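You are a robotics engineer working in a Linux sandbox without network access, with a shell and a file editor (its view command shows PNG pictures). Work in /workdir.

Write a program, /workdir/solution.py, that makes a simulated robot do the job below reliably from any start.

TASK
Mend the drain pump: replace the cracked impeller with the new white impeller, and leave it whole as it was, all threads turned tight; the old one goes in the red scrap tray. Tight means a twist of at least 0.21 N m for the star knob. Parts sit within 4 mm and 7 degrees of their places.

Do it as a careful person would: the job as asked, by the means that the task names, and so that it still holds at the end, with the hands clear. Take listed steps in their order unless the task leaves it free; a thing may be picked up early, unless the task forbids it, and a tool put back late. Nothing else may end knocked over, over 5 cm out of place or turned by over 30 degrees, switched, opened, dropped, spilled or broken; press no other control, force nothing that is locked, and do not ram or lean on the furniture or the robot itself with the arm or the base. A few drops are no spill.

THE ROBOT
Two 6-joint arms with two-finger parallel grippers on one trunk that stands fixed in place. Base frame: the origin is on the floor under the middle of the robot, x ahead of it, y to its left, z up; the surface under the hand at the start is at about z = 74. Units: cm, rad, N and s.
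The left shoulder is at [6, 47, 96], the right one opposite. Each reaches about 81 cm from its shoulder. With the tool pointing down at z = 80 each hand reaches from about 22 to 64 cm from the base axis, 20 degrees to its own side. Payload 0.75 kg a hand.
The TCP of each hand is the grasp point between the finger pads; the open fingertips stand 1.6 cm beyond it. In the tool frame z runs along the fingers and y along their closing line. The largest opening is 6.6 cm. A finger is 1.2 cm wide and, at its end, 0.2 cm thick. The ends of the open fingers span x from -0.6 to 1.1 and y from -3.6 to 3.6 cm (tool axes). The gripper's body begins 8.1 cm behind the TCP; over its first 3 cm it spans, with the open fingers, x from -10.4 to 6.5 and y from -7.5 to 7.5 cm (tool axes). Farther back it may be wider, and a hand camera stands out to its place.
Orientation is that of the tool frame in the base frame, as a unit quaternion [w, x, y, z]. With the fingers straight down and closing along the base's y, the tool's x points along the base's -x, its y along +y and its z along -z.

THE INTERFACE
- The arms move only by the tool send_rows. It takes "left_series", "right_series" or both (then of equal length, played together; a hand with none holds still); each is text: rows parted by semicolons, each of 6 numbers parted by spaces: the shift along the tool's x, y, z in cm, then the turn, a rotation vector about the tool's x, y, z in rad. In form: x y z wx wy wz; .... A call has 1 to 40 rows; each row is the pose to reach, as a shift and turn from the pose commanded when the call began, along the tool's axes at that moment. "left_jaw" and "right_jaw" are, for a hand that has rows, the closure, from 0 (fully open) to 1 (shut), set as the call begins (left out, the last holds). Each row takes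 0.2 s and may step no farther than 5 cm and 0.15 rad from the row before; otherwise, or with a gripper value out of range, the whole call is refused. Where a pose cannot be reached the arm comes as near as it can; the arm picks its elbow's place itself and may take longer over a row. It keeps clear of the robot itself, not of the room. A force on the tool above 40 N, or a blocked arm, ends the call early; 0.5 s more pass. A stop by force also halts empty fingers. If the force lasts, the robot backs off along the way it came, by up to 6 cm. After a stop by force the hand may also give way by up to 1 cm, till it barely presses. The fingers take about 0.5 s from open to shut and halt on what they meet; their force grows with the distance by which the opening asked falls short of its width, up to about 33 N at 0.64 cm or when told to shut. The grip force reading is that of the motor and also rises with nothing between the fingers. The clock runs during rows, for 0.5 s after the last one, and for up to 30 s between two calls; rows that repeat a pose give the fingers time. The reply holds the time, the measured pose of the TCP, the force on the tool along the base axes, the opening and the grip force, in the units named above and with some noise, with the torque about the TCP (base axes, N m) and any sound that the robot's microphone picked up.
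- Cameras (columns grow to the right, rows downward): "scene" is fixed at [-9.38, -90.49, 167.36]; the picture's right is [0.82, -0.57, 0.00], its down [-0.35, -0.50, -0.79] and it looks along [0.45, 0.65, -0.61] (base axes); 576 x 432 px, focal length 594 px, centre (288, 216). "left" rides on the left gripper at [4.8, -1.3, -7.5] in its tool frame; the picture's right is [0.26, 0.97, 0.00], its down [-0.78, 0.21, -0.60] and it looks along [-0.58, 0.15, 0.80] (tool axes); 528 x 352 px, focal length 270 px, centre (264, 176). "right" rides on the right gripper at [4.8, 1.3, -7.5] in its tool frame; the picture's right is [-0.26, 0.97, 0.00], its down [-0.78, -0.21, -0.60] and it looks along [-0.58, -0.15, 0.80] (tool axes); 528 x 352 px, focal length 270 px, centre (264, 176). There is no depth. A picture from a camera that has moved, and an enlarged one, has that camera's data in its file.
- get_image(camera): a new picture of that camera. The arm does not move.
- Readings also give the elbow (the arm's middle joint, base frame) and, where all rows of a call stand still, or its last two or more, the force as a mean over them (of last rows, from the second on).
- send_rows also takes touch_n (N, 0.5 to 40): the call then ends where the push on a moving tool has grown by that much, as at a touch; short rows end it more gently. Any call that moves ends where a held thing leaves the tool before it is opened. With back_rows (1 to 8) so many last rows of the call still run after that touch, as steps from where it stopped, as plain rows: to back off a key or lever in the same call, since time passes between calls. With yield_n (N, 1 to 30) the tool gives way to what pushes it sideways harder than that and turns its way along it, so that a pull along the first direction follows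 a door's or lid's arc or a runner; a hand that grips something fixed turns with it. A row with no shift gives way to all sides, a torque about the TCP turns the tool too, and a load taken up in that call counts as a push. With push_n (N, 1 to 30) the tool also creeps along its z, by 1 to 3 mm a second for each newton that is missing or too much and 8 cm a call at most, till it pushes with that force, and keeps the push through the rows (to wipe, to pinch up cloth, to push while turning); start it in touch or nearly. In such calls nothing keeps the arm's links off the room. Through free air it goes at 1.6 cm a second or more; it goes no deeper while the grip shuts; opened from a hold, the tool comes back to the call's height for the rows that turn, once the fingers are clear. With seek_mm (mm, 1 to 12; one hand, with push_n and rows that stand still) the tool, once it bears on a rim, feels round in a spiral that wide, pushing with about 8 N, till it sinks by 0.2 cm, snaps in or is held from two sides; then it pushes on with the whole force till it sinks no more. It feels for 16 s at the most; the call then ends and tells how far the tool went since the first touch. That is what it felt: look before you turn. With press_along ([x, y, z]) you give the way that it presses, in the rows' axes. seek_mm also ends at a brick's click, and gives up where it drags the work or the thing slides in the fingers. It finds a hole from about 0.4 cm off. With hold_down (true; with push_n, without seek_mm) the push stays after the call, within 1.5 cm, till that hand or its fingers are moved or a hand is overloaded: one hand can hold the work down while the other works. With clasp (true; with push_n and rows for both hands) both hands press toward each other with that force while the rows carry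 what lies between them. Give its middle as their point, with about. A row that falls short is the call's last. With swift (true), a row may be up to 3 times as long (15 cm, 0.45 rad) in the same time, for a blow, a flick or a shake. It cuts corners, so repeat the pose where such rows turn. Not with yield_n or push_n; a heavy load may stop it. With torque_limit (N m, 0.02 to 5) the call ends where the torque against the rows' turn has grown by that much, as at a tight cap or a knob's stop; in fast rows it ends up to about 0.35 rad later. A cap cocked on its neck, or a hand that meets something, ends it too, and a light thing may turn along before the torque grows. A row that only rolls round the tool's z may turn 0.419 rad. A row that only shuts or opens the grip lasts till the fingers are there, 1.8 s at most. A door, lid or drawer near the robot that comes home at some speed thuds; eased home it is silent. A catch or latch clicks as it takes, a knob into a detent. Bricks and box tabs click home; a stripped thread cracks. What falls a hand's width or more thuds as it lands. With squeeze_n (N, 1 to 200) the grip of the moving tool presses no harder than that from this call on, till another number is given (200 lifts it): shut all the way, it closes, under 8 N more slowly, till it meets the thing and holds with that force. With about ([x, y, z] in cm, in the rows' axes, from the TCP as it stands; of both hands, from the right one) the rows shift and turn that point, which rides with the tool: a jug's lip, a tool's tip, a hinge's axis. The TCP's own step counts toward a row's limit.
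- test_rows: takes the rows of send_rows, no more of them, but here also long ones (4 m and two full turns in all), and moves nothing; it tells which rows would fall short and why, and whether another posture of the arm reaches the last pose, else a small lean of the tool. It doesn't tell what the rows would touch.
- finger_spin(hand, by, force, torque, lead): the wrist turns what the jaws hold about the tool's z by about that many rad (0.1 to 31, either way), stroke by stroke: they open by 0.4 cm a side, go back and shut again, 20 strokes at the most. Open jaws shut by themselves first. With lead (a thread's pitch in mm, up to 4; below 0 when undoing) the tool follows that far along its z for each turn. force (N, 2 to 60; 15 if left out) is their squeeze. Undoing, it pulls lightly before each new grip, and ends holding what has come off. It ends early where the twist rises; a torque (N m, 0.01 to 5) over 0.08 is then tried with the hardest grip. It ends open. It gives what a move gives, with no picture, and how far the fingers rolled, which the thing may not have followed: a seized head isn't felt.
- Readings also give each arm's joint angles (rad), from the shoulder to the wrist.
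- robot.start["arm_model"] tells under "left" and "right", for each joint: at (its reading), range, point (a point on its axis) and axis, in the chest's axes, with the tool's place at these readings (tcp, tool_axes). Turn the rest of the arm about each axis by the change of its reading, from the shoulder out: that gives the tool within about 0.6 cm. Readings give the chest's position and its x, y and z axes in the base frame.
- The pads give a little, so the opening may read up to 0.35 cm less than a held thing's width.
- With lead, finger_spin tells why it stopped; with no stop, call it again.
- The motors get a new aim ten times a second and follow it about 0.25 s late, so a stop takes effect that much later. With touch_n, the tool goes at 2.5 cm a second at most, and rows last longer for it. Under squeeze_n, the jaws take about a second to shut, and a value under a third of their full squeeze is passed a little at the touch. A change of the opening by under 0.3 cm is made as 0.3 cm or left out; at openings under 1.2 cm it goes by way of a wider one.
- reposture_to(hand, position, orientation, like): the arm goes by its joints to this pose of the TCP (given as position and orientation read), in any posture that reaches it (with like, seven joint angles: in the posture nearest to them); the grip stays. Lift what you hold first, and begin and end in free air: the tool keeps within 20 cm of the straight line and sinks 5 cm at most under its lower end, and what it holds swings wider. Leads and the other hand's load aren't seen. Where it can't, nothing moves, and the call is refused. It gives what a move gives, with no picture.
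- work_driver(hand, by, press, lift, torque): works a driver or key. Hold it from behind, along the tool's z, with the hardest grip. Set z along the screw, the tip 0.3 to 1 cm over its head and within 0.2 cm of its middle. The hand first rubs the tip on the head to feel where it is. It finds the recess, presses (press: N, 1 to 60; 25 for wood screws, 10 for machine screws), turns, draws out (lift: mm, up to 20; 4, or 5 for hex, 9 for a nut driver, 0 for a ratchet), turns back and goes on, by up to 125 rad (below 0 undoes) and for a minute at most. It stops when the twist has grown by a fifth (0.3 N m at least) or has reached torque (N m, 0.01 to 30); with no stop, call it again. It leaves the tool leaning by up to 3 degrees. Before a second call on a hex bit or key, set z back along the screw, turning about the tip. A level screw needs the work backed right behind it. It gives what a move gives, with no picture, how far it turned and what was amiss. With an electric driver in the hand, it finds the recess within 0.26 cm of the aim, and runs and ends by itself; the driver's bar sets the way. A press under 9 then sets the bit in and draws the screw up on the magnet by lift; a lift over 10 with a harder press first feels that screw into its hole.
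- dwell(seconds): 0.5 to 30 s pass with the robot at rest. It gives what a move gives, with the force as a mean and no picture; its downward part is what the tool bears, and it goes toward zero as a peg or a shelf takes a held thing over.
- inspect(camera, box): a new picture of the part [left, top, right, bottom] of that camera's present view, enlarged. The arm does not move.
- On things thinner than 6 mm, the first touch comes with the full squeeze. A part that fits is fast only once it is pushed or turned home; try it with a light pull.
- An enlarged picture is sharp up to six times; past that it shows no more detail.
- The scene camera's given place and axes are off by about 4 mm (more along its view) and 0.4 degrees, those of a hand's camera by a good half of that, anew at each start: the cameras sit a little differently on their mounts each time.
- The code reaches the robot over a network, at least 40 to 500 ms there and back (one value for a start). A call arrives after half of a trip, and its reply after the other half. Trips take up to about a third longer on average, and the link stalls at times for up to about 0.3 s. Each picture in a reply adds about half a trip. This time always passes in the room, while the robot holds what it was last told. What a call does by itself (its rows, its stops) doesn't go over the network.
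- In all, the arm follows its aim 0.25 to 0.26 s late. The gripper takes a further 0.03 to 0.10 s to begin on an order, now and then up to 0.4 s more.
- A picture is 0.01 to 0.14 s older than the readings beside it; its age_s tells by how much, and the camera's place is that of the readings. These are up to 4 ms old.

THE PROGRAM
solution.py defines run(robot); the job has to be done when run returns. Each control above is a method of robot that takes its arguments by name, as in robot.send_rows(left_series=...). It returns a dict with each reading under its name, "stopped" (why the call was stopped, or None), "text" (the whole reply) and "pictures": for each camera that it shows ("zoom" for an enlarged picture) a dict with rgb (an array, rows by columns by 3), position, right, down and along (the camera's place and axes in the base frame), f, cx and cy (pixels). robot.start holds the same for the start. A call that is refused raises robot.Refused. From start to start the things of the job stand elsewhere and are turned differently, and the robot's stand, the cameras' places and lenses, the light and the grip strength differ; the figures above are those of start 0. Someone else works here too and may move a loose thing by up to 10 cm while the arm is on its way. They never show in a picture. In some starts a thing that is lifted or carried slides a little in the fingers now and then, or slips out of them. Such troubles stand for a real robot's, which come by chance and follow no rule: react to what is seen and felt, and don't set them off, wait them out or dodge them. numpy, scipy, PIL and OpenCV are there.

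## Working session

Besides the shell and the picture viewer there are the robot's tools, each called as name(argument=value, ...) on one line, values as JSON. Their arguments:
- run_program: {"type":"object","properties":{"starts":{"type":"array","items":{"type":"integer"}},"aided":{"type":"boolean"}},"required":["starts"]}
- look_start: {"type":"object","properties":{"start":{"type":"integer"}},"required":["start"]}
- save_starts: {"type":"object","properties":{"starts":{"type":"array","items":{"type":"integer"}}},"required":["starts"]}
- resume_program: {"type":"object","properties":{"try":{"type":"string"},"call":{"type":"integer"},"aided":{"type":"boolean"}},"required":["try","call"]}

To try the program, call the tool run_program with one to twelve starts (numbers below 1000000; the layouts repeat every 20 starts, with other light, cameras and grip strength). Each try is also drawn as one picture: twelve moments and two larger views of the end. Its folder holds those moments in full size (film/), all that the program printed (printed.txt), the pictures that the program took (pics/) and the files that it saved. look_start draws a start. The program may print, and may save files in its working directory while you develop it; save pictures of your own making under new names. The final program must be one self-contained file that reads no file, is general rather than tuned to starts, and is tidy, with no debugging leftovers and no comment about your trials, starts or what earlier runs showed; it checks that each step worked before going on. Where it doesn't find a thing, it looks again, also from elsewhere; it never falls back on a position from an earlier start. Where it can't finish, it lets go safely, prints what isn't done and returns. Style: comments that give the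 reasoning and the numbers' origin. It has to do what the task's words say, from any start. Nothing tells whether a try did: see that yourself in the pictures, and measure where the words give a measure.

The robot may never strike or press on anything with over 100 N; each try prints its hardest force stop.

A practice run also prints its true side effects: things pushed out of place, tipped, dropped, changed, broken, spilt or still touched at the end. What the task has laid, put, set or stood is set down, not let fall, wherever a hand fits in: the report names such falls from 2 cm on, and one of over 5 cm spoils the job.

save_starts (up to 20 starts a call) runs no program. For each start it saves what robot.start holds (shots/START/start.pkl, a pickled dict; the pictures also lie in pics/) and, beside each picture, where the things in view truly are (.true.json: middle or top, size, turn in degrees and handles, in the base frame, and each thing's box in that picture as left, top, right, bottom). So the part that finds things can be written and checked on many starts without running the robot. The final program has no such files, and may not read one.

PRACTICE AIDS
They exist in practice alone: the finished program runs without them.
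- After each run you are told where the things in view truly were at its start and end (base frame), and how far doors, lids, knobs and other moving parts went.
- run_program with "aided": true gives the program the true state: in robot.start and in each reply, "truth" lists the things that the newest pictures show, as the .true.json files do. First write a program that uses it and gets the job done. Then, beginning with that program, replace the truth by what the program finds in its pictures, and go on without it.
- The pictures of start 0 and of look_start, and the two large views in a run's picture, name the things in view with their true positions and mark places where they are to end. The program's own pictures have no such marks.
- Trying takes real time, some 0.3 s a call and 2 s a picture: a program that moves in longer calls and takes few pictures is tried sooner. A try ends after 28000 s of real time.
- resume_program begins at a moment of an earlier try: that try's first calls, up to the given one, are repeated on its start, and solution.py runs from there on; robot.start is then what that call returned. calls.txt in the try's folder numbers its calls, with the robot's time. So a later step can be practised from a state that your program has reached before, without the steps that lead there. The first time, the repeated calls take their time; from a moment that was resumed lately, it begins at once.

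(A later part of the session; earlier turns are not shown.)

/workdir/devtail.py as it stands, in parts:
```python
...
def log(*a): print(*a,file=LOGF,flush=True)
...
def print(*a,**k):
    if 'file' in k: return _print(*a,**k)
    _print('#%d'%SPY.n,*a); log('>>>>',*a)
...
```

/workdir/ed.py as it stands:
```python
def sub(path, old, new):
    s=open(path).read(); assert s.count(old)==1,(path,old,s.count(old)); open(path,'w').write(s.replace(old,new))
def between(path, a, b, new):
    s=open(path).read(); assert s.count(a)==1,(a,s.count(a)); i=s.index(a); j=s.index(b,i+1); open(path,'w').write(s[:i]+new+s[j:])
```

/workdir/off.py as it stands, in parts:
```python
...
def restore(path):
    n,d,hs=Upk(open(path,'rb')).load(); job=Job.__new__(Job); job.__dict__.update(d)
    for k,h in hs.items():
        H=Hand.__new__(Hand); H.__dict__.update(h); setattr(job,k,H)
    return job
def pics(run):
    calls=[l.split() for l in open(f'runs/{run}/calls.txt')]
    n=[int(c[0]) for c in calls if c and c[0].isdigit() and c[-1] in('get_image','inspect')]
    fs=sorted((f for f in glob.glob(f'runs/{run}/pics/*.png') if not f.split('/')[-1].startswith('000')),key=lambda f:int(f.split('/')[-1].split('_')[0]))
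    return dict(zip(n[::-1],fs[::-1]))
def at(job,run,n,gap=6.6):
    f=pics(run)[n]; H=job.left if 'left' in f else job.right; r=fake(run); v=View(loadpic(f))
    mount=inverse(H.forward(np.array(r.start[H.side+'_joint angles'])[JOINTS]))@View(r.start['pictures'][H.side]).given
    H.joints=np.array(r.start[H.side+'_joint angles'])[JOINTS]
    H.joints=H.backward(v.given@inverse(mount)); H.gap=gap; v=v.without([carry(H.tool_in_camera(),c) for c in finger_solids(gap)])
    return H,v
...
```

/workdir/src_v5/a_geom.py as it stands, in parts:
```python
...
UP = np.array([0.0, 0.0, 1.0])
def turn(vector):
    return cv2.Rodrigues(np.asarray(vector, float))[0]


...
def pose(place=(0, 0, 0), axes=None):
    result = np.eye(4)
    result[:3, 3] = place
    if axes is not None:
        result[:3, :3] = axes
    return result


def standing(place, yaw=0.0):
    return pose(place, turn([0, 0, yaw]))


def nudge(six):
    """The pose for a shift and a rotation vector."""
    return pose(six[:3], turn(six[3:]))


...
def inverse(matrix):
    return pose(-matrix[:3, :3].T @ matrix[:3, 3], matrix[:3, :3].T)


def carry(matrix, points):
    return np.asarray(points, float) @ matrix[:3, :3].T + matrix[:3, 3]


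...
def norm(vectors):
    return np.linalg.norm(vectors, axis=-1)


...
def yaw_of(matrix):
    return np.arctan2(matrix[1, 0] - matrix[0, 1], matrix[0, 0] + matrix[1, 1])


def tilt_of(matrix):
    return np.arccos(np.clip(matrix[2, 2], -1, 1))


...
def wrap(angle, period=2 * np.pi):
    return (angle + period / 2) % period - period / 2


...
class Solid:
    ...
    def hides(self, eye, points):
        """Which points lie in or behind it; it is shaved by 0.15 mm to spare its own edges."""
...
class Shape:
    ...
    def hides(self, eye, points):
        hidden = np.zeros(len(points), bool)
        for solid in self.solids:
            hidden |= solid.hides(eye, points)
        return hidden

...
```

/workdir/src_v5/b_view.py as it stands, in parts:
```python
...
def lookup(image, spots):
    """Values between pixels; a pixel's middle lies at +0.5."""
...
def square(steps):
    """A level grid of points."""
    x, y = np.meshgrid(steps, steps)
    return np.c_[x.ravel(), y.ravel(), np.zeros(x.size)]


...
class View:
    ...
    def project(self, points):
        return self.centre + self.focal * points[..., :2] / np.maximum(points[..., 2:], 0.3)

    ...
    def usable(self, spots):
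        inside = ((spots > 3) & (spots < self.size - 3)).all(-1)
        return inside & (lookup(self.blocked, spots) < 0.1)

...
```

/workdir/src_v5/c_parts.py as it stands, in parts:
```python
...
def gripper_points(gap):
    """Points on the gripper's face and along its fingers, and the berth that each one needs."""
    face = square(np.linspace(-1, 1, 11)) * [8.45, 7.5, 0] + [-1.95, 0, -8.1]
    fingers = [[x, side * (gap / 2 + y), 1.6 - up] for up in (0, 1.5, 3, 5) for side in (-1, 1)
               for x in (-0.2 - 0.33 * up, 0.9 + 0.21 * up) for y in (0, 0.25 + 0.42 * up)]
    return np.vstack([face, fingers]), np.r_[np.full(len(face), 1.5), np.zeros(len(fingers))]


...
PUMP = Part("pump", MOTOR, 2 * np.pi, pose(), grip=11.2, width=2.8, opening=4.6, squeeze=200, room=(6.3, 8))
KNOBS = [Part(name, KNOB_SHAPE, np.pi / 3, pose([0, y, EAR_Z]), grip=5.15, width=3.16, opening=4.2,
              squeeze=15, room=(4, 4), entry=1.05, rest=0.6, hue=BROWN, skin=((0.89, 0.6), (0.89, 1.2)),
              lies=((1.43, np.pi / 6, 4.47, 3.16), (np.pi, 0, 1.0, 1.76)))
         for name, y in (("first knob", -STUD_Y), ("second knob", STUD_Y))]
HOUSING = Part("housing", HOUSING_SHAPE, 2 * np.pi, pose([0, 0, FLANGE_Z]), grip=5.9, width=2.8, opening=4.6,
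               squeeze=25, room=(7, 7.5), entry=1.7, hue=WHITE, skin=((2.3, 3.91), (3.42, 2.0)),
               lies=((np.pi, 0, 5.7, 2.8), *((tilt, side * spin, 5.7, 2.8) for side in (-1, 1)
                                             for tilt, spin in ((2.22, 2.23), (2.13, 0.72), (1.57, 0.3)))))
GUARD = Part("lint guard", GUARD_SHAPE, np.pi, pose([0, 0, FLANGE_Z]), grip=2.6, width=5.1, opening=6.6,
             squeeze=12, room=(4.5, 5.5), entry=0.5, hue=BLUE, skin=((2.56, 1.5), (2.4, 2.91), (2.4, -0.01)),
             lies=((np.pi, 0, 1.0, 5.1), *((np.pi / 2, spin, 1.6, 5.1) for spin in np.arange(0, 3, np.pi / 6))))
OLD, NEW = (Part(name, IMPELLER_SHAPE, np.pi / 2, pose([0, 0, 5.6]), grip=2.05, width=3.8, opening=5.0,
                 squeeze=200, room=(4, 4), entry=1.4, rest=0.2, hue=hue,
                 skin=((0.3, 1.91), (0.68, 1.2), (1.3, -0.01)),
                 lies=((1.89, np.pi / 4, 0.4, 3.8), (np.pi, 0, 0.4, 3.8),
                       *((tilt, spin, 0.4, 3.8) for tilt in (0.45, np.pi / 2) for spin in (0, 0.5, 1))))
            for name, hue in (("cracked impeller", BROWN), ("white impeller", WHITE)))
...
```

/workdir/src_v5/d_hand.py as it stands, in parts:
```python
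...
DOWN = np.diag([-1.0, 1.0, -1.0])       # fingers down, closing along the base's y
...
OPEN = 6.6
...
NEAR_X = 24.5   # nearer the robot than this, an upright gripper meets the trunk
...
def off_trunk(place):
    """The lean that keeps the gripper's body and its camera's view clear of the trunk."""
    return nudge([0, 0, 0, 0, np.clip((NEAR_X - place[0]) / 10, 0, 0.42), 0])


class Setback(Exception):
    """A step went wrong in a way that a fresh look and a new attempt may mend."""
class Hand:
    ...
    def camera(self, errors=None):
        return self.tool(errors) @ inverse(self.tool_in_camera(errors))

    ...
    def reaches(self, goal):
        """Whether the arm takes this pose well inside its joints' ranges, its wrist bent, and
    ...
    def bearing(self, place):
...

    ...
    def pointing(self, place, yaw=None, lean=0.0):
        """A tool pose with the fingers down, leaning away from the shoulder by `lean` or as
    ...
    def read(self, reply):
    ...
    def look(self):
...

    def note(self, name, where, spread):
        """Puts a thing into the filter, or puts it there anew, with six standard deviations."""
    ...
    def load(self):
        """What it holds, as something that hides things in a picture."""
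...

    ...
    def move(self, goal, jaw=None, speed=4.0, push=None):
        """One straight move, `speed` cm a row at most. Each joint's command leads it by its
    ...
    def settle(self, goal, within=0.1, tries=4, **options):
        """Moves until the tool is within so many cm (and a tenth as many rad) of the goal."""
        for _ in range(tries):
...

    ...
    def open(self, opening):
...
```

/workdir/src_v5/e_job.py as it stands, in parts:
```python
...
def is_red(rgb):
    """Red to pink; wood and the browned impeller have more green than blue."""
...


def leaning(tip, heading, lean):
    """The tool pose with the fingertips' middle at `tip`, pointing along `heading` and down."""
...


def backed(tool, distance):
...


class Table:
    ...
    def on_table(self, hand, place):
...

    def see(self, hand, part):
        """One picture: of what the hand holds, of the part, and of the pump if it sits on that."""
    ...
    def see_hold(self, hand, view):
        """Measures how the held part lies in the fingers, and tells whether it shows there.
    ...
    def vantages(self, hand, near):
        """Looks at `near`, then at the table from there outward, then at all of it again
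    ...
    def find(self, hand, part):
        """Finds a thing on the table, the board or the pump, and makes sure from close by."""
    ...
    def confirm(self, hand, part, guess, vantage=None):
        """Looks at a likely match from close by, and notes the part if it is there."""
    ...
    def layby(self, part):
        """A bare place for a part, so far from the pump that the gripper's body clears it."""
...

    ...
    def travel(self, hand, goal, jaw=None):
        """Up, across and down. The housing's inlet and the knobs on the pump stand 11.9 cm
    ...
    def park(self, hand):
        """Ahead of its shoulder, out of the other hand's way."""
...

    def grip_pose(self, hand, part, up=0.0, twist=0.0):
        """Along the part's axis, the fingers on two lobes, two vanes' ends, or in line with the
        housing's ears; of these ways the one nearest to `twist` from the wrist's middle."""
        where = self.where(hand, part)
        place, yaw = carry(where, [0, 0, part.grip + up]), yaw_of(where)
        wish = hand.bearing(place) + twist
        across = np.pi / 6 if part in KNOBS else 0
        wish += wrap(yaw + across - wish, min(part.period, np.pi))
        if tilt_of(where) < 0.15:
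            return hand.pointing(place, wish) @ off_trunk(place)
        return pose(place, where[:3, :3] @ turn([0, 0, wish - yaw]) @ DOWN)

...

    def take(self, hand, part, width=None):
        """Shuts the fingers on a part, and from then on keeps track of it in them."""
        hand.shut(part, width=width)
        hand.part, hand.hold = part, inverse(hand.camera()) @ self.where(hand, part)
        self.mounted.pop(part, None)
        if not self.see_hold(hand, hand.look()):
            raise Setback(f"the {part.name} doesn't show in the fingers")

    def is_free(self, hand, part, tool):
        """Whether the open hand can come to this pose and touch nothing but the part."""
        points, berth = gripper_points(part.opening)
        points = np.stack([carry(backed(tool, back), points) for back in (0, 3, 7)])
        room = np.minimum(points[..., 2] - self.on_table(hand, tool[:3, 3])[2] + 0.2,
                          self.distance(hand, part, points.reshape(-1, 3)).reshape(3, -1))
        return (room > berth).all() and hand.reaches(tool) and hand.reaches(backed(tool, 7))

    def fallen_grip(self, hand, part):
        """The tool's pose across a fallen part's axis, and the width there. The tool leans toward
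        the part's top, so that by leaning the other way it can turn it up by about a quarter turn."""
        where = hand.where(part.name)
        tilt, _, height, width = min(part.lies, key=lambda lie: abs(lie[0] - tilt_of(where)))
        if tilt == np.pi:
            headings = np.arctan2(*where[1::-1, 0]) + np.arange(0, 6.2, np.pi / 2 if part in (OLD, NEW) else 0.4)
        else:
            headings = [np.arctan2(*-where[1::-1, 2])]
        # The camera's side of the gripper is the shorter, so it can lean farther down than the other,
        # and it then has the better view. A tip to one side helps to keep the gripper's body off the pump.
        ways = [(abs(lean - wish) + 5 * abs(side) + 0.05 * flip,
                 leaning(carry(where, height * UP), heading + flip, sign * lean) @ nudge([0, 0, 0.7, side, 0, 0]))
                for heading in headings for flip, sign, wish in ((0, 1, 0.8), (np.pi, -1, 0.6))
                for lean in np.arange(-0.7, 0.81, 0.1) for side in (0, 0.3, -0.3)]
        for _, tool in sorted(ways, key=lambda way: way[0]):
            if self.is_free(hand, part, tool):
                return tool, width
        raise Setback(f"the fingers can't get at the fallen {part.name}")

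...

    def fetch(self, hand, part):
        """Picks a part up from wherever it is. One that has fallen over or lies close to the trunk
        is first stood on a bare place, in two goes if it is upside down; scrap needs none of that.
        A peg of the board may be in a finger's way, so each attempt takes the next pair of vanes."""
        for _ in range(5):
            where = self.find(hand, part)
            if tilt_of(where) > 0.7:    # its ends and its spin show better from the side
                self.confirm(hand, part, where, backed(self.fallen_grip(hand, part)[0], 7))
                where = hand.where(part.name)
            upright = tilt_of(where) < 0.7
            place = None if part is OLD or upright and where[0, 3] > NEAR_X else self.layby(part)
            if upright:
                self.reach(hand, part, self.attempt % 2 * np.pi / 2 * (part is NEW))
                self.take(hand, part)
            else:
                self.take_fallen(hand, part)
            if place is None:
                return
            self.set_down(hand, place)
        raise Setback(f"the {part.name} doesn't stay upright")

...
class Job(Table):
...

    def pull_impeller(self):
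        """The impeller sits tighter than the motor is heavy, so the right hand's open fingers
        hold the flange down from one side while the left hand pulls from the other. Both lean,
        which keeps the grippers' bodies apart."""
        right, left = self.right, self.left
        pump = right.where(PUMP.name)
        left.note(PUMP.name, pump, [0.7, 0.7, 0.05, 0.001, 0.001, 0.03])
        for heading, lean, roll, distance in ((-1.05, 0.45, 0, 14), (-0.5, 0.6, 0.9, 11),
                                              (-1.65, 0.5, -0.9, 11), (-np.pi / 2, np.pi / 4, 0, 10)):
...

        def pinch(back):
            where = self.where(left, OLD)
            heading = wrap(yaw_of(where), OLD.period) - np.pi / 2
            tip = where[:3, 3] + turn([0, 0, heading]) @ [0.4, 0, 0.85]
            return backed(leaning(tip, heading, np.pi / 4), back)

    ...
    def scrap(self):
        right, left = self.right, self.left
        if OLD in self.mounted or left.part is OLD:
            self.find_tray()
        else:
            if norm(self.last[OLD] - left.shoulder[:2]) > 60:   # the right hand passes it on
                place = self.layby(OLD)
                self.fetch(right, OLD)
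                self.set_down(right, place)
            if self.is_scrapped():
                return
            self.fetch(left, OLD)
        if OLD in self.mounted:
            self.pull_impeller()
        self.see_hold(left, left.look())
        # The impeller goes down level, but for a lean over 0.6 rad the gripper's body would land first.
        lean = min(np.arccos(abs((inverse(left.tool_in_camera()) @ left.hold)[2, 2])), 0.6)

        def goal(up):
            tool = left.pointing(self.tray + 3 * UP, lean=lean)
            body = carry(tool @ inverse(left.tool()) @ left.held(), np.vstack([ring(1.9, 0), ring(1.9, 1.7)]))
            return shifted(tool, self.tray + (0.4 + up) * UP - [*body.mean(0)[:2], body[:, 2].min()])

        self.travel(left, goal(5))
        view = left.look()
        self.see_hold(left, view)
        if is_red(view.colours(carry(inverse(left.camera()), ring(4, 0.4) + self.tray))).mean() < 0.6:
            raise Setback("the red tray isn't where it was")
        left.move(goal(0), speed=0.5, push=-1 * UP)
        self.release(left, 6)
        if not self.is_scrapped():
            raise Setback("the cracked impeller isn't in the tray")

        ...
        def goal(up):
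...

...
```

```bash
cd /workdir && sed -n '/Setback in taking off the first knob : the first knob slipped/,/=== STEP 3/p' runs/064_start51/log.txt | grep -v -e test_rows | cut -c1-230 | head -100
```

```text
>>>> Setback in taking off the first knob : the first knob slipped out of the fingers
     at take_off:1472 > set_down:1295 > travel:1168 > move:847 > send:809
CKPT 2_1 128
      truth motor [36.2, -14.7, 77.5] y-90.0 t0 | housing [34.8, -14.7, 82.6] y-90.0 t0 | impeller [52.3, -40.9, 75.8] y-22.0 t0 | knob [36.1, -9.0, 82.5] y-89.0 t0 | knob [36.7, -24.0, 76.5] y-20.0 t0 | scrap None y-90.0 tNone | 
=== STEP 2 taking off the first knob attempt 1 cpu 12
   #134 r obs pump True 0.88/278 [ 35.6  -14.79  74.  ] y0.0 t0.0
--- recovered ['cracked impeller', 'lint guard', 'housing', 'second knob']
   #136 spot first knob [ 36.21 -25.09  74.  ] [(0.95, 56), (0.91, 60), (0.92, 56), (0.82, 57), (0.43, 58), (0.42, 57)] [ 36.07 -24.09  74.07] y45.6 t0.6
   #136 spot first knob [ 35.6  -14.79  79.9 ] [(0.54, 80), (0.56, 75), (0.53, 81), (0.54, 76), (0.54, 77), (0.58, 66)] None
   #138 spot first knob [ 36.11 -24.11  73.66] [(0.96, 83), (0.94, 84), (0.93, 80), (0.4, 83), (0.36, 79)] [ 36.11 -24.07  73.67] y107.2 t1.2
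   #138 r obs first knob True 0.96/83 [ 36.11 -24.07  73.63] y106.9 t1.3
      truth knob [36.1, -9.0, 82.5] y-89.0 t0 | knob [36.7, -24.0, 76.5] y-20.0 t0
   #141 spot first knob [ 36.11 -24.07  74.  ] [(0.92, 61), (0.93, 56), (0.91, 58), (0.91, 57), (0.92, 55), (0.92, 55)] [ 36.11 -24.04  74.01] y106.7 t0.6
   #141 spot first knob [ 35.59 -14.79  79.9 ] [(0.55, 100), (0.59, 83), (0.58, 88), (0.57, 82), (0.52, 92), (0.56, 77)] None
   #144 spot first knob [ 36.15 -24.05  73.6 ] [(0.96, 82), (0.96, 81), (0.97, 79), (0.94, 79), (0.36, 81)] [ 36.2  -24.08  73.67] y47.2 t1.2
   #144 r obs first knob True 0.96/83 [ 36.21 -24.08  73.65] y47.5 t1.2
      truth knob [36.1, -9.0, 82.5] y-89.0 t0 | knob [36.7, -24.0, 76.5] y-20.0 t0
   #148 r obs first knob True 0.85/99 [ 36.16 -24.1   73.73] y47.0 t1.2
   #151 settled [ 1.02 -0.21  0.67] mm
   #152 r obs first knob True 0.80/138 [ 36.17 -24.1   73.72] y46.9 t1.1
   #155 settled [ 5.6  -2.38 13.04] mm
>>>> Setback in taking off the first knob : the fingers don't get round the first knob
     at take_off:1455 > fetch:1255 > reach:1196
CKPT 2_2 155
      truth motor [36.2, -14.7, 77.5] y-89.0 t0 | housing [34.8, -14.7, 82.6] y-89.0 t0 | impeller [52.3, -40.9, 75.8] y-22.0 t0 | knob [36.1, -9.0, 82.5] y-89.0 t0 | knob [36.7, -24.0, 76.5] y-20.0 t0 | scrap None y-90.0 tNone | 
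=== STEP 2 taking off the first knob attempt 2 cpu 19
   #162 r obs pump True 0.90/285 [ 35.63 -14.72  74.  ] y0.0 t0.0
--- recovered ['cracked impeller', 'lint guard', 'housing', 'second knob']
   #164 spot first knob [ 36.17 -24.1   74.  ] [(0.88, 57), (0.86, 59), (0.85, 58), (0.86, 56), (0.86, 54), (0.48, 63)] [ 35.93 -24.32  74.14] y45.8 t0.7
   #164 spot first knob [ 35.62 -14.72  79.9 ] [(0.55, 78), (0.52, 85), (0.53, 80), (0.54, 74), (0.5, 84), (0.54, 72)] None
   #166 spot first knob [ 35.98 -24.31  73.73] [(0.95, 87), (0.94, 83), (0.95, 80), (0.94, 81), (0.45, 81)] [ 36.02 -24.23  73.76] y45.3 t1.4
   #166 r obs first knob True 0.94/82 [ 36.05 -24.21  73.61] y46.7 t1.7
      truth knob [36.1, -8.7, 82.5] y-89.0 t0 | knob [36.7, -24.0, 76.5] y-20.0 t0
   #169 spot first knob [ 36.05 -24.21  74.01] [(0.92, 58), (0.91, 58), (0.92, 56), (0.91, 57), (0.9, 58), (0.92, 55)] [ 36.01 -24.29  74.12] y45.3 t0.7
   #169 spot first knob [ 35.62 -14.73  79.91] [(0.61, 78), (0.56, 94), (0.56, 81), (0.58, 75), (0.57, 76), (0.54, 82)] None
   #171 spot first knob [ 36.06 -24.28  73.71] [(0.96, 82), (0.94, 84), (0.95, 81), (0.95, 80), (0.43, 81)] [ 35.93 -24.38  73.56] y107.0 t1.8
   #171 r obs first knob True 0.94/83 [ 35.93 -24.38  73.57] y107.1 t1.8
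      truth knob [36.1, -8.7, 82.5] y-89.0 t0 | knob [36.7, -24.0, 76.5] y-20.0 t0
   #175 r obs first knob True 0.79/98 [ 35.94 -24.36  73.57] y106.8 t1.6
   #176 settled [-0.25  0.2  -0.13] mm
   #177 r obs first knob True 0.73/136 [ 35.99 -24.33  73.63] y106.4 t1.5
   #180 settled [ 4.58 -4.06  5.96] mm
>>>> Setback in taking off the first knob : the fingers don't get round the first knob
     at take_off:1455 > fetch:1255 > reach:1196
CKPT 2_3 180
      truth motor [36.2, -14.4, 77.5] y-89.0 t0 | housing [34.8, -14.5, 82.6] y-89.0 t0 | impeller [52.3, -40.9, 75.8] y-22.0 t0 | knob [36.1, -8.7, 82.5] y-89.0 t0 | knob [36.7, -24.1, 76.5] y-20.0 t0 | scrap None y-90.0 tNone | 
=== STEP 2 taking off the first knob attempt 3 cpu 25
   #187 r obs pump True 0.90/281 [ 35.61 -14.7   74.01] y0.1 t0.0
--- recovered ['cracked impeller', 'lint guard', 'housing', 'second knob']
   #189 spot first knob [ 35.99 -24.33  74.01] [(0.88, 59), (0.86, 61), (0.86, 60), (0.88, 56), (0.87, 57), (0.87, 56)] [ 35.87 -24.62  74.12] y-13.9 t0.9
   #189 spot first knob [ 35.61 -14.7   79.91] [(0.6, 75), (0.5, 89), (0.55, 72), (0.49, 86), (0.49, 85), (0.49, 81)] None
   #191 spot first knob [ 35.93 -24.64  73.71] [(0.92, 80), (0.89, 84), (0.89, 83), (0.88, 84), (0.35, 85)] [ 35.98 -24.55  73.72] y-14.5 t1.5
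   #191 r obs first knob True 0.90/86 [ 36.   -24.54  73.65] y-14.8 t1.7
      truth knob [36.1, -8.4, 82.5] y-89.0 t0 | knob [36.7, -24.1, 76.5] y-21.0 t0
   #194 spot first knob [ 36.   -24.54  74.01] [(0.92, 57), (0.93, 55), (0.92, 56), (0.91, 57), (0.9, 58), (0.92, 53)] [ 35.99 -24.51  74.19] y45.0 t0.6
   #194 spot first knob [ 35.6  -14.7   79.91] [(0.59, 84), (0.56, 93), (0.6, 78), (0.54, 93), (0.6, 76), (0.59, 73)] [ 30.41 -18.6   81.04] y18.9 t81.4
   #196 spot first knob [ 36.03 -24.51  73.78] [(0.94, 80), (0.93, 81), (0.92, 82), (0.9, 81), (0.32, 81)] [ 35.94 -24.58  73.65] y104.6 t1.8
   #196 r obs first knob True 0.93/81 [ 35.94 -24.58  73.64] y104.5 t1.8
      truth knob [36.1, -8.4, 82.5] y-89.0 t0 | knob [36.7, -24.1, 76.5] y-21.0 t0
   #199 r obs first knob True 0.85/100 [ 35.95 -24.58  73.62] y105.0 t1.8
   #201 settled [ 0.09  0.94 -0.18] mm
   #202 r obs first knob True 0.80/138 [ 35.96 -24.57  73.7 ] y105.2 t1.7
   #205 settled [ 3.29 -2.94  1.56] mm
   #206 r shut t 503.8 [ 36.29 -24.31  79.  ] gap 3.1 F [ 0.3 -0.2  0.7] M [0.05, -0.04, 0.02] q6 0.401
   #207 hold first knob True 0.81/138 [-0.47 -0.05 -5.14] y90.8 t3.0
   #211 hold first knob True 0.80/145 [-0.46 -0.05 -5.09] y90.6 t2.7
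   #212 r push [-0. -0. -2.] goal [ 39.84 -50.69  79.01] t 519.3 [ 39.82 -50.65  78.98] gap 3.1 F [-1.1 -0.5  1.2] M [0.03, 0.04, -0.01] q6 -0.410
      truth motor [36.2, -14.1, 77.5] y-89.0 t0 | housing [34.8, -14.2, 82.6] y-88.0 t0 | impeller [52.3, -40.9, 75.8] y-22.0 t0 | knob [36.1, -8.4, 82.5] y-89.0 t0 | knob [40.6, -50.5, 76.5] y-20.0 t0
CKPT 3 215
=== STEP 3 taking off the second knob attempt 0 cpu 32
```

```bash
cd /workdir && export OMP_NUM_THREADS=1 OPENBLAS_NUM_THREADS=1 && python3 - <<'EOF'
exec(open('off.py').read())
ims=[]
for run,n in (('064_start48',272),('064_start51',364),('064_start56',274),('064_start57',321),('064_start57',336),('064_start57',351)):
    P=pics(run); k=min(P,key=lambda m:abs(m-n)); a=cv2.imread(P[k]); m=is_red(a[...,::-1]); b=a.copy(); b[m]=(0,255,0)
    cv2.putText(a,'%s %d'%(run,k),(5,20),0,0.6,(255,255,0),2)
    ims.append(np.vstack([a,b]))
cv2.imwrite('m0.png',np.vstack([np.hstack(ims[:3]),np.hstack(ims[3:])]))
EOF
```

```text
(no output)
```

View /workdir/m0.png

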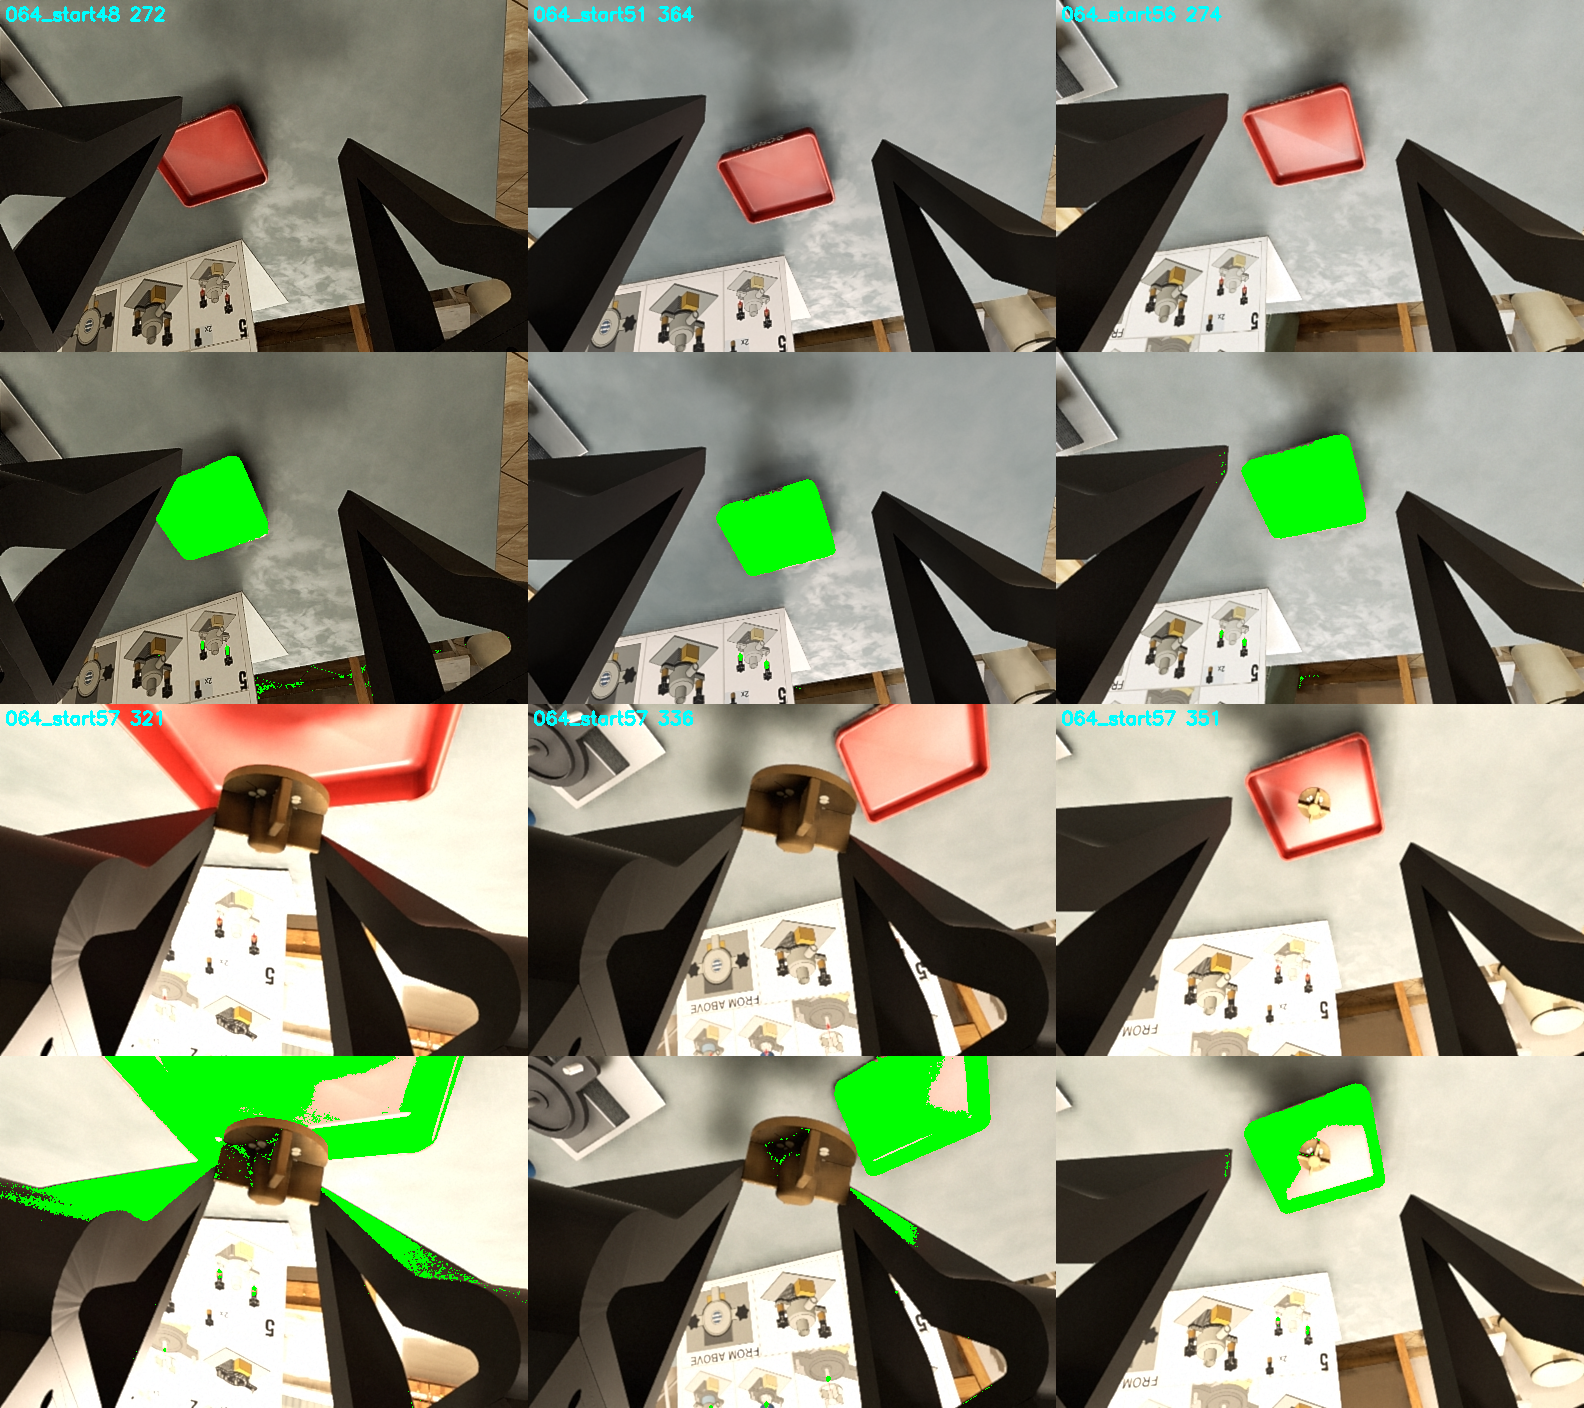

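```bash
cd /workdir && export OMP_NUM_THREADS=1 OPENBLAS_NUM_THREADS=1 && python3 - <<'EOF'
from ed import *
f='src/e_job.py'
between(f,'def is_red(rgb):','def leaning(','''def red_patches(view):
    """A mask of what is red to pink; wood and the browned impeller have more green than blue.
    Glare may bleach the tray's floor but not its rim, so each patch is filled out."""
    red, green, blue = np.moveaxis(view.rgb.astype(float), -1, 0)
    mask = (red - green > 0.15 * red + 8) & (green - blue < 0.6 * (red - green)) & (view.blocked < 0.1)
    mask = cv2.morphologyEx(mask.astype(np.uint8), cv2.MORPH_OPEN, np.ones((3, 3)))
    for outline in cv2.findContours(mask, cv2.RETR_EXTERNAL, cv2.CHAIN_APPROX_SIMPLE)[0]:
        cv2.fillConvexPoly(mask, cv2.convexHull(outline), 1)
    return mask


''')
between(f,'    def find_tray(self):','    def bare_place','''    def see_tray(self, view, place):
        """The tray is a red patch of 13 by 11 cm. Tells whether enough of it shows near this
        place; from just above it, about half is in the picture."""
        hand, steps, near = self.left, np.arange(-22, 22, 0.25), np.arange(-9, 9.1, 0.25)
        patches = [(np.abs(square(near) @ turn([0, 0, yaw])) < [6.5, 5.5, 1]).all(1).reshape(len(near), -1)
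                   for yaw in np.arange(0, np.pi, 0.13)]
        points = carry(inverse(hand.camera()), square(steps) + place + 1.3 * UP)
        spots = view.project(points)
        votes = (2.0 * lookup(red_patches(view), spots) - 1) * view.usable(spots)
        for shape, where in hand.load():
            votes[shape.at(where).hides(np.zeros(3), points)] = 0
        scores = np.max([cv2.filter2D(votes.reshape(len(steps), -1), -1, patch / patch.sum(),
                                      borderType=cv2.BORDER_CONSTANT) for patch in patches], 0).ravel()
        if scores.max() > 0.25:
            self.tray = place + square(steps)[scores > scores.max() - 0.01].mean(0)
        LASTS.append(scores.max())
        return scores.max() > 0.25

    def find_tray(self):
        if not any(self.see_tray(view, place) for view, place in self.vantages(self.left, self.tray)):
            raise Setback("the red tray is nowhere to be seen")

''')
EOF
cat > t14.py <<'EOF'
exec(open('off.py').read())
LASTS=[]
for lg in sorted(glob.glob('runs/064*/log.txt'))+sorted(glob.glob('runs/058*/log.txt')):
    run=lg.split('/')[1]; L=open(lg).read()
    try: job=restore(f'runs/{run}/ck_7.pkl')
    except Exception: continue
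    final=job.tray.copy(); out=run+' %s'%final[:2]
    S=L[L.index('=== STEP 6'):L.index('=== STEP 7')]
    holds=[int(x) for x in re.findall(r'#(\d+) hold cracked',S)]; trays=[int(x) for x in re.findall(r'#(\d+) tray',S)]
    for kind,n in [('T',n) for n in trays]+[('h',n) for n in holds[1:]]:
        job=restore(f'runs/{run}/ck_7.pkl'); H,v=at(job,run,n,6.6 if kind=='T' else 3.7)
        if kind=='h':
            H.part=OLD; H.gripped=3.7; job.see_hold(H,v)
        ok=job.see_tray(v,final+[2,-2,0]); out+=' | %s%d %.2f %s'%(kind,n,LASTS[-1],(job.tray-final)[:2] if ok else '')
    print(out,flush=True)
EOF
python3 t14.py
```

```text
064_start46 [52.62 15.75] | T288 1.00 [-0.12  0.25] | T350 1.00 [0.   0.05] | h333 0.00  | h337 0.53 [ 1.28 -0.15]
064_start47 [53.19 15.46] | T275 0.98 [-0.29 -0.02] | T336 1.00 [-0.25 -0.12] | h319 0.00  | h323 0.49 [ 2.06 -0.66]
064_start48 [53.6  5.1] | T272 0.92 [-1.03  1.03] | T336 0.75 [ 0.1  -0.05] | h318 0.00  | h322 0.39 [-0.15 -0.08]
064_start49 [52.97 15.78] | T284 1.00 [0.12 0.  ] | T338 1.00 [0.12 0.  ] | h321 0.00  | h325 0.57 [ 1.88 -0.25]
064_start50 [51.12 19.38] | T276 1.00 [-0.2   0.27] | T335 1.00 [-0.12  0.  ] | h318 0.00  | h322 0.63 [ 1.75 -0.2 ]
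064_start51 [58.03 10.72] | T364 1.00 [-0.68 -0.57] | T426 0.96 [-0.28 -0.03] | h407 0.00  | h411 0.36 [ 0.25 -0.88]
064_start52 [52.65 14.55] | T283 1.00 [-0.5  0. ] | T347 0.90 [-0.1   0.05] | h328 0.00  | h332 0.41 [ 1.21 -0.38]
064_start53 [53.8   6.25] | T290 0.66 [0.   0.38] | T348 0.98 [-0.12  0.  ] | h331 0.00  | h335 0.60 [ 1.  -0.2]
064_start54 [51.57 20.5 ] | T288 1.00 [-0.25  0.32] | T347 1.00 [-0.19  0.06] | h330 0.00  | h334 0.54 [ 1.33 -0.23]
064_start55 [53.   15.75] | T283 1.00 [-0.38  0.07] | T340 1.00 [-0.1  0.1] | h323 0.00  | h327 0.61 [ 1.71 -0.06]
064_start56 [52.64 10.58] | T274 1.00 [0.15 0.15] | T339 1.00 [0.25 0.12] | h321 0.00  | h325 0.47 [ 1.88 -0.86]
064_start57 [53.45 15.85] | T278 0.93 [ 0.25 -0.12] | T336 0.91 [ 0.25 -0.12] | T367 1.00 [-0.19  0.08] | h317 0.00  | h321 0.43 [ 1.8  -0.58] | h337 0.91 [ 0.33 -0.17] | h340 0.51 [ 1.82 -0.33]
058_start30 [51.49 19.08] | T284 1.00 [-0.36  0.34] | T341 1.00 [-0.05  0.  ] | h324 0.00  | h328 0.58 [ 1.85 -0.36]
058_start31 [58.25 11.  ] | T276 1.00 [-0.75 -0.25] | T340 0.96 [-0.38  0.  ] | h321 0.00  | h325 0.41 [ 0.5 -1. ]
058_start32 [52.34 14.87] | T281 0.88 [0.04 0.33] | T341 1.00 [-0.17  0.03] | h324 0.00  | h328 0.39 [ 1.46 -0.46]
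058_start33 [53.32  6.38] | T276 0.81 [0.1 0.3] | T335 0.97 [ 0.19 -0.06] | h318 0.00  | h322 0.48 [ 1.27 -0.55]
058_start35 [52.5  15.75] | T271 1.00 [0.   0.25] | T332 1.00 [0.   0.25] | h315 0.00  | h319 0.54 [1.88 0.18]
058_start36 [52.9  10.63] | T268 1.00 [-0.22 -0.11] | T330 1.00 [-0.09  0.  ] | h313 0.00  | h317 0.43 [ 1.29 -0.96]
058_start37 [53.25 15.5 ] | T291 1.00 [0.04 0.02] | T352 1.00 [0. 0.] | h336 0.00  | h340 0.56 [ 1.84 -0.2 ]
058_start38 [53.58 10.42] | T282 0.97 [-0.08  0.3 ] | T342 1.00 [-0.1  0.1] | h325 0.00  | h329 0.57 [1.13 0.23]
058_start39 [53.18 10.47] | T274 0.97 [0.04 0.07] | T330 1.00 [ 0.   -0.12] | h313 0.00  | h317 0.52 [ 1.68 -0.52]
058_start40 [53.5 15.5] | T532 1.00 [0.   0.12] | T593 1.00 [0.12 0.12] | h576 0.00  | h580 0.58 [ 2.35 -0.62]
058_start43 [53.06 16.08] | T284 0.98 [-0.12  0.12] | T341 1.00 [0.03 0.03] | h323 0.00  | h327 0.58 [ 1.75 -0.54]
058_start45 [53.77  5.7 ] | T302 0.88 [0.15 0.3 ] | T365 0.99 [0. 0.] | h348 0.00  | h352 0.53 [ 1.45 -0.48]
```

```bash
cd /workdir && export OMP_NUM_THREADS=1 OPENBLAS_NUM_THREADS=1 && grep -h -A12 '"red scrap tray"' shots/46/pics/000_scene.true.json | tr -d '\n ' | cut -c1-300; echo; python3 - <<'EOF'
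from ed import *
sub('src/e_job.py','square(steps) + place + 1.3 * UP)','square(steps) + place + 2.4 * UP)')
EOF
sed -i 's/holds\[1:\]/holds[2:]/' t14.py; python3 t14.py
```

```text
{"time_s":0.0,"things":[{"name":"pumpmotor","centre":[49.0,-9.0,77.5],"size":[15.0,11.6,7.0],"yaw":-90.0,"tilt":0,"foot_top_z":[74.0,81.0],"box":[272,239,330,286]},{"name":"pumphousing","centre":[47.6,-9.0,82.6],"size":[13.4,9.6,6.6],"yaw":-90.0,"tilt":0,"foot_top_z":[79.3,85.9],"box":[279,231,316,2

064_start46 [52.62 15.75] | T288 0.99 [-0.62  0.25] | T350 0.99 [-0.38  0.25] | h337 0.45 [-0.67  0.33]
064_start47 [53.19 15.46] | T275 0.97 [-0.75  0.25] | T336 1.00 [-0.62  0.12] | h323 0.43 [0.06 0.19]
064_start48 [53.6  5.1] | T272 0.90 [-1.6  1.3] | T336 0.69 [-0.62  0.38] | h322 0.33 [-1.75  0.75]
064_start49 [52.97 15.78] | T284 0.99 [-0.33  0.17] | T338 0.99 [-0.17  0.17] | h325 0.50 [-0.33  0.17]
064_start50 [51.12 19.38] | T276 0.99 [-0.62  0.25] | T335 0.99 [-0.58  0.17] | h322 0.54 [-0.5   0.46]
064_start51 [58.03 10.72] | T364 1.00 [-1.25 -0.12] | T426 0.94 [-0.75 -0.12] | h411 0.31 [-0.92  0.08]
064_start52 [52.65 14.55] | T283 0.99 [-0.92  0.17] | T347 0.88 [-0.75  0.25] | h332 0.35 [-0.5   0.31]
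064_start53 [53.8   6.25] | T290 0.63 [-0.75  0.56] | T348 0.96 [-0.75  0.25] | h335 0.50 [-0.92  0.33]
064_start54 [51.57 20.5 ] | T288 0.98 [-0.62  0.38] | T347 0.98 [-0.58  0.17] | h334 0.47 [-0.38  0.38]
064_start55 [53.   15.75] | T283 0.99 [-0.75  0.25] | T340 0.99 [-0.45  0.15] | h327 0.52 [-0.5   0.25]
064_start56 [52.64 10.58] | T274 0.99 [-0.38  0.38] | T339 0.99 [0.   0.38] | h325 0.41 [0.06 0.25]
064_start57 [53.45 15.85] | T278 0.90 [-0.38 -0.25] | T336 0.88 [-0.38 -0.25] | T367 0.99 [-0.42 -0.17] | h321 0.37 [-0.62  0.29] | h337 0.88 [-0.38 -0.12] | h340 0.44 [-0.5   0.12]
058_start30 [51.49 19.08] | T284 0.99 [-0.88  0.25] | T341 0.99 [-0.45  0.1 ] | h328 0.51 [-0.34  0.34]
058_start31 [58.25 11.  ] | T276 0.99 [-1.5   0.12] | T340 0.95 [-0.88  0.  ] | h325 0.34 [-0.92  0.08]
058_start32 [52.34 14.87] | T281 0.85 [-0.62  0.38] | T341 0.99 [-0.42  0.17] | h328 0.33 [-0.2   0.45]
058_start33 [53.32  6.38] | T276 0.78 [-0.67  0.58] | T335 0.94 [-0.38  0.25] | h322 0.39 [-0.4  0.3]
058_start35 [52.5  15.75] | T271 0.99 [-0.38  0.38] | T332 0.99 [-0.38  0.38] | h319 0.45 [-0.17  0.67]
058_start36 [52.9  10.63] | T268 1.00 [-0.68  0.25] | T330 0.99 [-0.38  0.12] | h317 0.37 [-0.33  0.25]
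058_start37 [53.25 15.5 ] | T291 0.99 [-0.5   0.12] | T352 0.99 [-0.38  0.12] | h340 0.48 [-0.33  0.42]
058_start38 [53.58 10.42] | T282 0.95 [-0.75  0.38] | T342 0.99 [-0.62  0.25] | h329 0.52 [-0.62  0.38]
058_start39 [53.18 10.47] | T274 0.96 [-0.58  0.17] | T330 0.99 [-0.38  0.  ] | h317 0.44 [-0.35  0.2 ]
058_start40 [53.5 15.5] | T532 0.99 [-0.5   0.38] | T593 1.00 [-0.38  0.12] | h580 0.51 [0.43 0.11]
058_start43 [53.06 16.08] | T284 0.97 [-0.62  0.25] | T341 0.99 [-0.25  0.25] | h327 0.50 [-0.62  0.25]
058_start45 [53.77  5.7 ] | T302 0.86 [-0.62  0.62] | T365 0.98 [-0.62  0.25] | h352 0.46 [-0.45  0.25]
```

```bash
cd /workdir && export OMP_NUM_THREADS=1 OPENBLAS_NUM_THREADS=1 && python3 - <<'EOF'
from ed import *
f='src/e_job.py'
between(f,'    def see_tray(self, view, place):','    def bare_place','''    def see_tray(self, view, place, enough):
        """The tray's rim is a red patch of 13 by 11 cm, 2.4 cm up. Notes its middle, and tells
        so, if that share of it shows near this place."""
        hand, steps, near = self.left, np.arange(-22, 22, 0.25), np.arange(-9, 9.1, 0.25)
        patches = [(np.abs(square(near) @ turn([0, 0, yaw])) < [6.5, 5.5, 1]).all(1).reshape(len(near), -1)
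                   for yaw in np.arange(0, np.pi, 0.13)]
        points = carry(inverse(hand.camera()), square(steps) + place + 2.4 * UP)
        spots = view.project(points)
        votes = (2.0 * lookup(red_patches(view), spots) - 1) * view.usable(spots)
        for shape, where in hand.load():
            votes[shape.at(where).hides(np.zeros(3), points)] = 0
        scores = np.max([cv2.filter2D(votes.reshape(len(steps), -1), -1, patch / patch.sum(),
                                      borderType=cv2.BORDER_CONSTANT) for patch in patches], 0).ravel()
        if scores.max() > enough:
            self.tray = place + square(steps)[scores > scores.max() - 0.01].mean(0)
        return scores.max() > enough

    def find_tray(self):
        """The fingers or the impeller may hide half of it."""
        if not any(self.see_tray(view, place, 0.5) for view, place in self.vantages(self.left, self.tray)):
            raise Setback("the red tray is nowhere to be seen")

''')
between(f,'    def pull_impeller(self):','        def pinch(back):','''    def survey_left(self):
        """The left arm's errors, learnt like the right one's and from the side where it will work."""
        hand = self.left
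        self.park(self.right)
        hand.note(PUMP.name, self.right.where(PUMP.name), [0.7, 0.7, 0.05, 0.001, 0.001, 0.03])
        for heading, lean, roll, distance in ((-1.05, 0.45, 0, 14), (-0.5, 0.6, 0.9, 11),
                                              (-1.65, 0.5, -0.9, 11), (-np.pi / 2, np.pi / 4, 0, 10)):
            tool = leaning(hand.where(PUMP.name)[:3, 3] + 4 * UP, heading, lean) @ standing([0, 0, 0], roll)
            hand.move(backed(tool, distance), OPEN)
            self.see(hand, PUMP)
        self.see(hand, OLD)

    def pull_impeller(self):
        """The impeller sits tighter than the motor is heavy, so the right hand's open fingers
        hold the flange down from one side while the left hand pulls from the other. Both lean,
        which keeps the grippers' bodies apart."""
        right, left = self.right, self.left

''')
sub(f,'''        if OLD in self.mounted or left.part is OLD:
            self.find_tray()
        else:
''','''        if OLD in self.mounted:
            self.survey_left()
            self.find_tray()
            self.pull_impeller()
        elif left.part is OLD:
            self.find_tray()
        else:
''')
sub(f,'''        if OLD in self.mounted:
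            self.pull_impeller()
        self.see_hold(left, left.look())
''','''        self.see_hold(left, left.look())
''')
between(f,'        view = left.look()\n        self.see_hold(left, view)','        left.move(goal(0), speed=0.5','''        view, aim = left.look(), self.tray
        self.see_hold(left, view)
        # From just above the tray, a third to a half of it is in the picture.
        if not self.see_tray(view, aim, 0.2) or norm(self.tray - aim) > 2:
            raise Setback("the red tray isn't where it was")
''')
# room to grip
between(f,'    def grip_pose(self, hand, part','    def take(self','''    def grip_pose(self, hand, part, up=0.0, twist=0.0, lean=0.0):
        """Along the part's axis, the fingers on two lobes, two vanes' ends, or in line with the
        housing's ears; of these ways the one nearest to `twist` from the wrist's middle."""
        where = self.where(hand, part)
        place, yaw = carry(where, [0, 0, part.grip + up]), yaw_of(where)
        wish = hand.bearing(place) + twist
        across = np.pi / 6 if part in KNOBS else 0
        wish += wrap(yaw + across - wish, min(part.period, np.pi))
        if tilt_of(where) < 0.15:
            return hand.pointing(place, wish) @ off_trunk(place) @ nudge([0, 0, 0, 0, lean, 0])
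        return pose(place, where[:3, :3] @ turn([0, 0, wish - yaw]) @ turn([0, lean, 0]) @ DOWN)

    def reach(self, hand, part, twist=0.0, lean=0.0):
        """Brings the open fingers round a part, looking on the way."""
        self.travel(hand, self.grip_pose(hand, part, 7, twist, lean), part.opening)
        for up in (2.8, 0):
            self.see(hand, part)
            hand.settle(self.grip_pose(hand, part, up, twist, lean), speed=1.0, tries=3)
        if norm(hand.tool()[:3, 3] - self.grip_pose(hand, part, 0, twist, lean)[:3, 3]) > 0.6:
            raise Setback(f"the fingers don't get round the {part.name}")

''')
between(f,'    def is_free(self, hand, part, tool):','    def fallen_grip','''    def room(self, hand, part, tool):
        """How much the open hand has to spare on its way to this pose, to all but the part."""
        points, berth = gripper_points(part.opening)
        points = np.stack([carry(backed(tool, back), points) for back in (0, 0.7, 3, 7)])
        room = np.minimum(points[..., 2] - self.on_table(hand, tool[:3, 3])[2] + 0.2,
                          self.distance(hand, part, points.reshape(-1, 3)).reshape(4, -1))
        return (room - berth).min()

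    def is_free(self, hand, part, tool):
        return self.room(hand, part, tool) > 0 and hand.reaches(tool) and hand.reaches(backed(tool, 7))

    def roomy_grip(self, hand, part):
        """The twist and the lean for a standing part: none, unless something is close beside it.
        A peg of the board may be in a finger's way, so each attempt takes the next pair of vanes."""
        twists = (np.pi / 2, 0) if part is NEW and self.attempt % 2 else (0, 1, -1, 1.6, -1.6)
        return max(((twist, lean) for lean in (0, 0.3, -0.3) for twist in twists),
                   key=lambda way: min(self.room(hand, part, self.grip_pose(hand, part, 0, *way)), 0.15))

''')
between(f,'    def fetch(self, hand, part):','            else:\n                self.take_fallen','''    def fetch(self, hand, part):
        """Picks a part up from wherever it is. One that can't be gripped along its axis is first
        stood on a bare place, in two goes if it is upside down; scrap needs none of that."""
        for _ in range(5):
            where = self.find(hand, part)
            if tilt_of(where) > 0.7:    # its ends and its spin show better from the side
                self.confirm(hand, part, where, backed(self.fallen_grip(hand, part)[0], 7))
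                where = hand.where(part.name)
            upright, (twist, lean) = tilt_of(where) < 0.7, self.roomy_grip(hand, part)
            place = None if part is OLD or upright and not lean and where[0, 3] > NEAR_X else self.layby(part)
            if upright:
                self.reach(hand, part, twist, lean)
                self.take(hand, part)
''')
EOF
cat > t15.py <<'EOF'
exec(open('off.py').read())
for lg in sorted(glob.glob('runs/064*/log.txt')):
    run=lg.split('/')[1]; out=run
    for ck,part in (('8',GUARD),('9',HOUSING),('10',KNOBS[0]),('11',KNOBS[1]),('2_1',KNOBS[0]),('2_2',KNOBS[0])):
        try: job=restore(f'runs/{run}/ck_{ck}.pkl')
        except Exception: continue
        H=job.right; H.part=None; w=job.roomy_grip(H,part)
        out+=' | %s %s %.2f (default %.2f)'%(ck,w,job.room(H,part,job.grip_pose(H,part,0,*w)),job.room(H,part,job.grip_pose(H,part)))
    print(out)
EOF
python3 t15.py
```

```text
064_start46 | 8 (0, 0) 1.21 (default 1.21) | 9 (0, 0) 4.53 (default 4.53) | 10 (0, 0) 3.67 (default 3.67) | 11 (0, 0) 3.64 (default 3.64)
064_start47 | 8 (0, 0) 1.23 (default 1.23) | 9 (0, 0) 4.59 (default 4.59) | 10 (0, 0) 3.72 (default 3.72) | 11 (0, 0) 3.79 (default 3.79)
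064_start48 | 8 (0, 0) 1.24 (default 1.24) | 9 (0, 0) 4.60 (default 4.60) | 10 (0, 0) 3.78 (default 3.78) | 11 (0, 0) 3.78 (default 3.78)
064_start49 | 8 (0, 0) 1.22 (default 1.22) | 9 (0, 0) 4.57 (default 4.57) | 10 (0, 0) 3.68 (default 3.68) | 11 (0, 0) 3.72 (default 3.72)
064_start50 | 8 (0, 0) 1.15 (default 1.15) | 9 (0, 0) 4.55 (default 4.55) | 10 (0, 0) 3.60 (default 3.60) | 11 (0, 0) 3.68 (default 3.68)Traceback (most recent call last):
  File "/workdir/t15.py", line 7, in <module>
    H=job.right; H.part=None; w=job.roomy_grip(H,part)
                                ~~~~~~~~~~~~~~^^^^^^^^
  File "<string>", line 339, in roomy_grip
  File "<string>", line 340, in <lambda>
  File "<string>", line 298, in grip_pose
  File "<string>", line 64, in where
  File "<string>", line 190, in where
KeyError: 'first knob'
```

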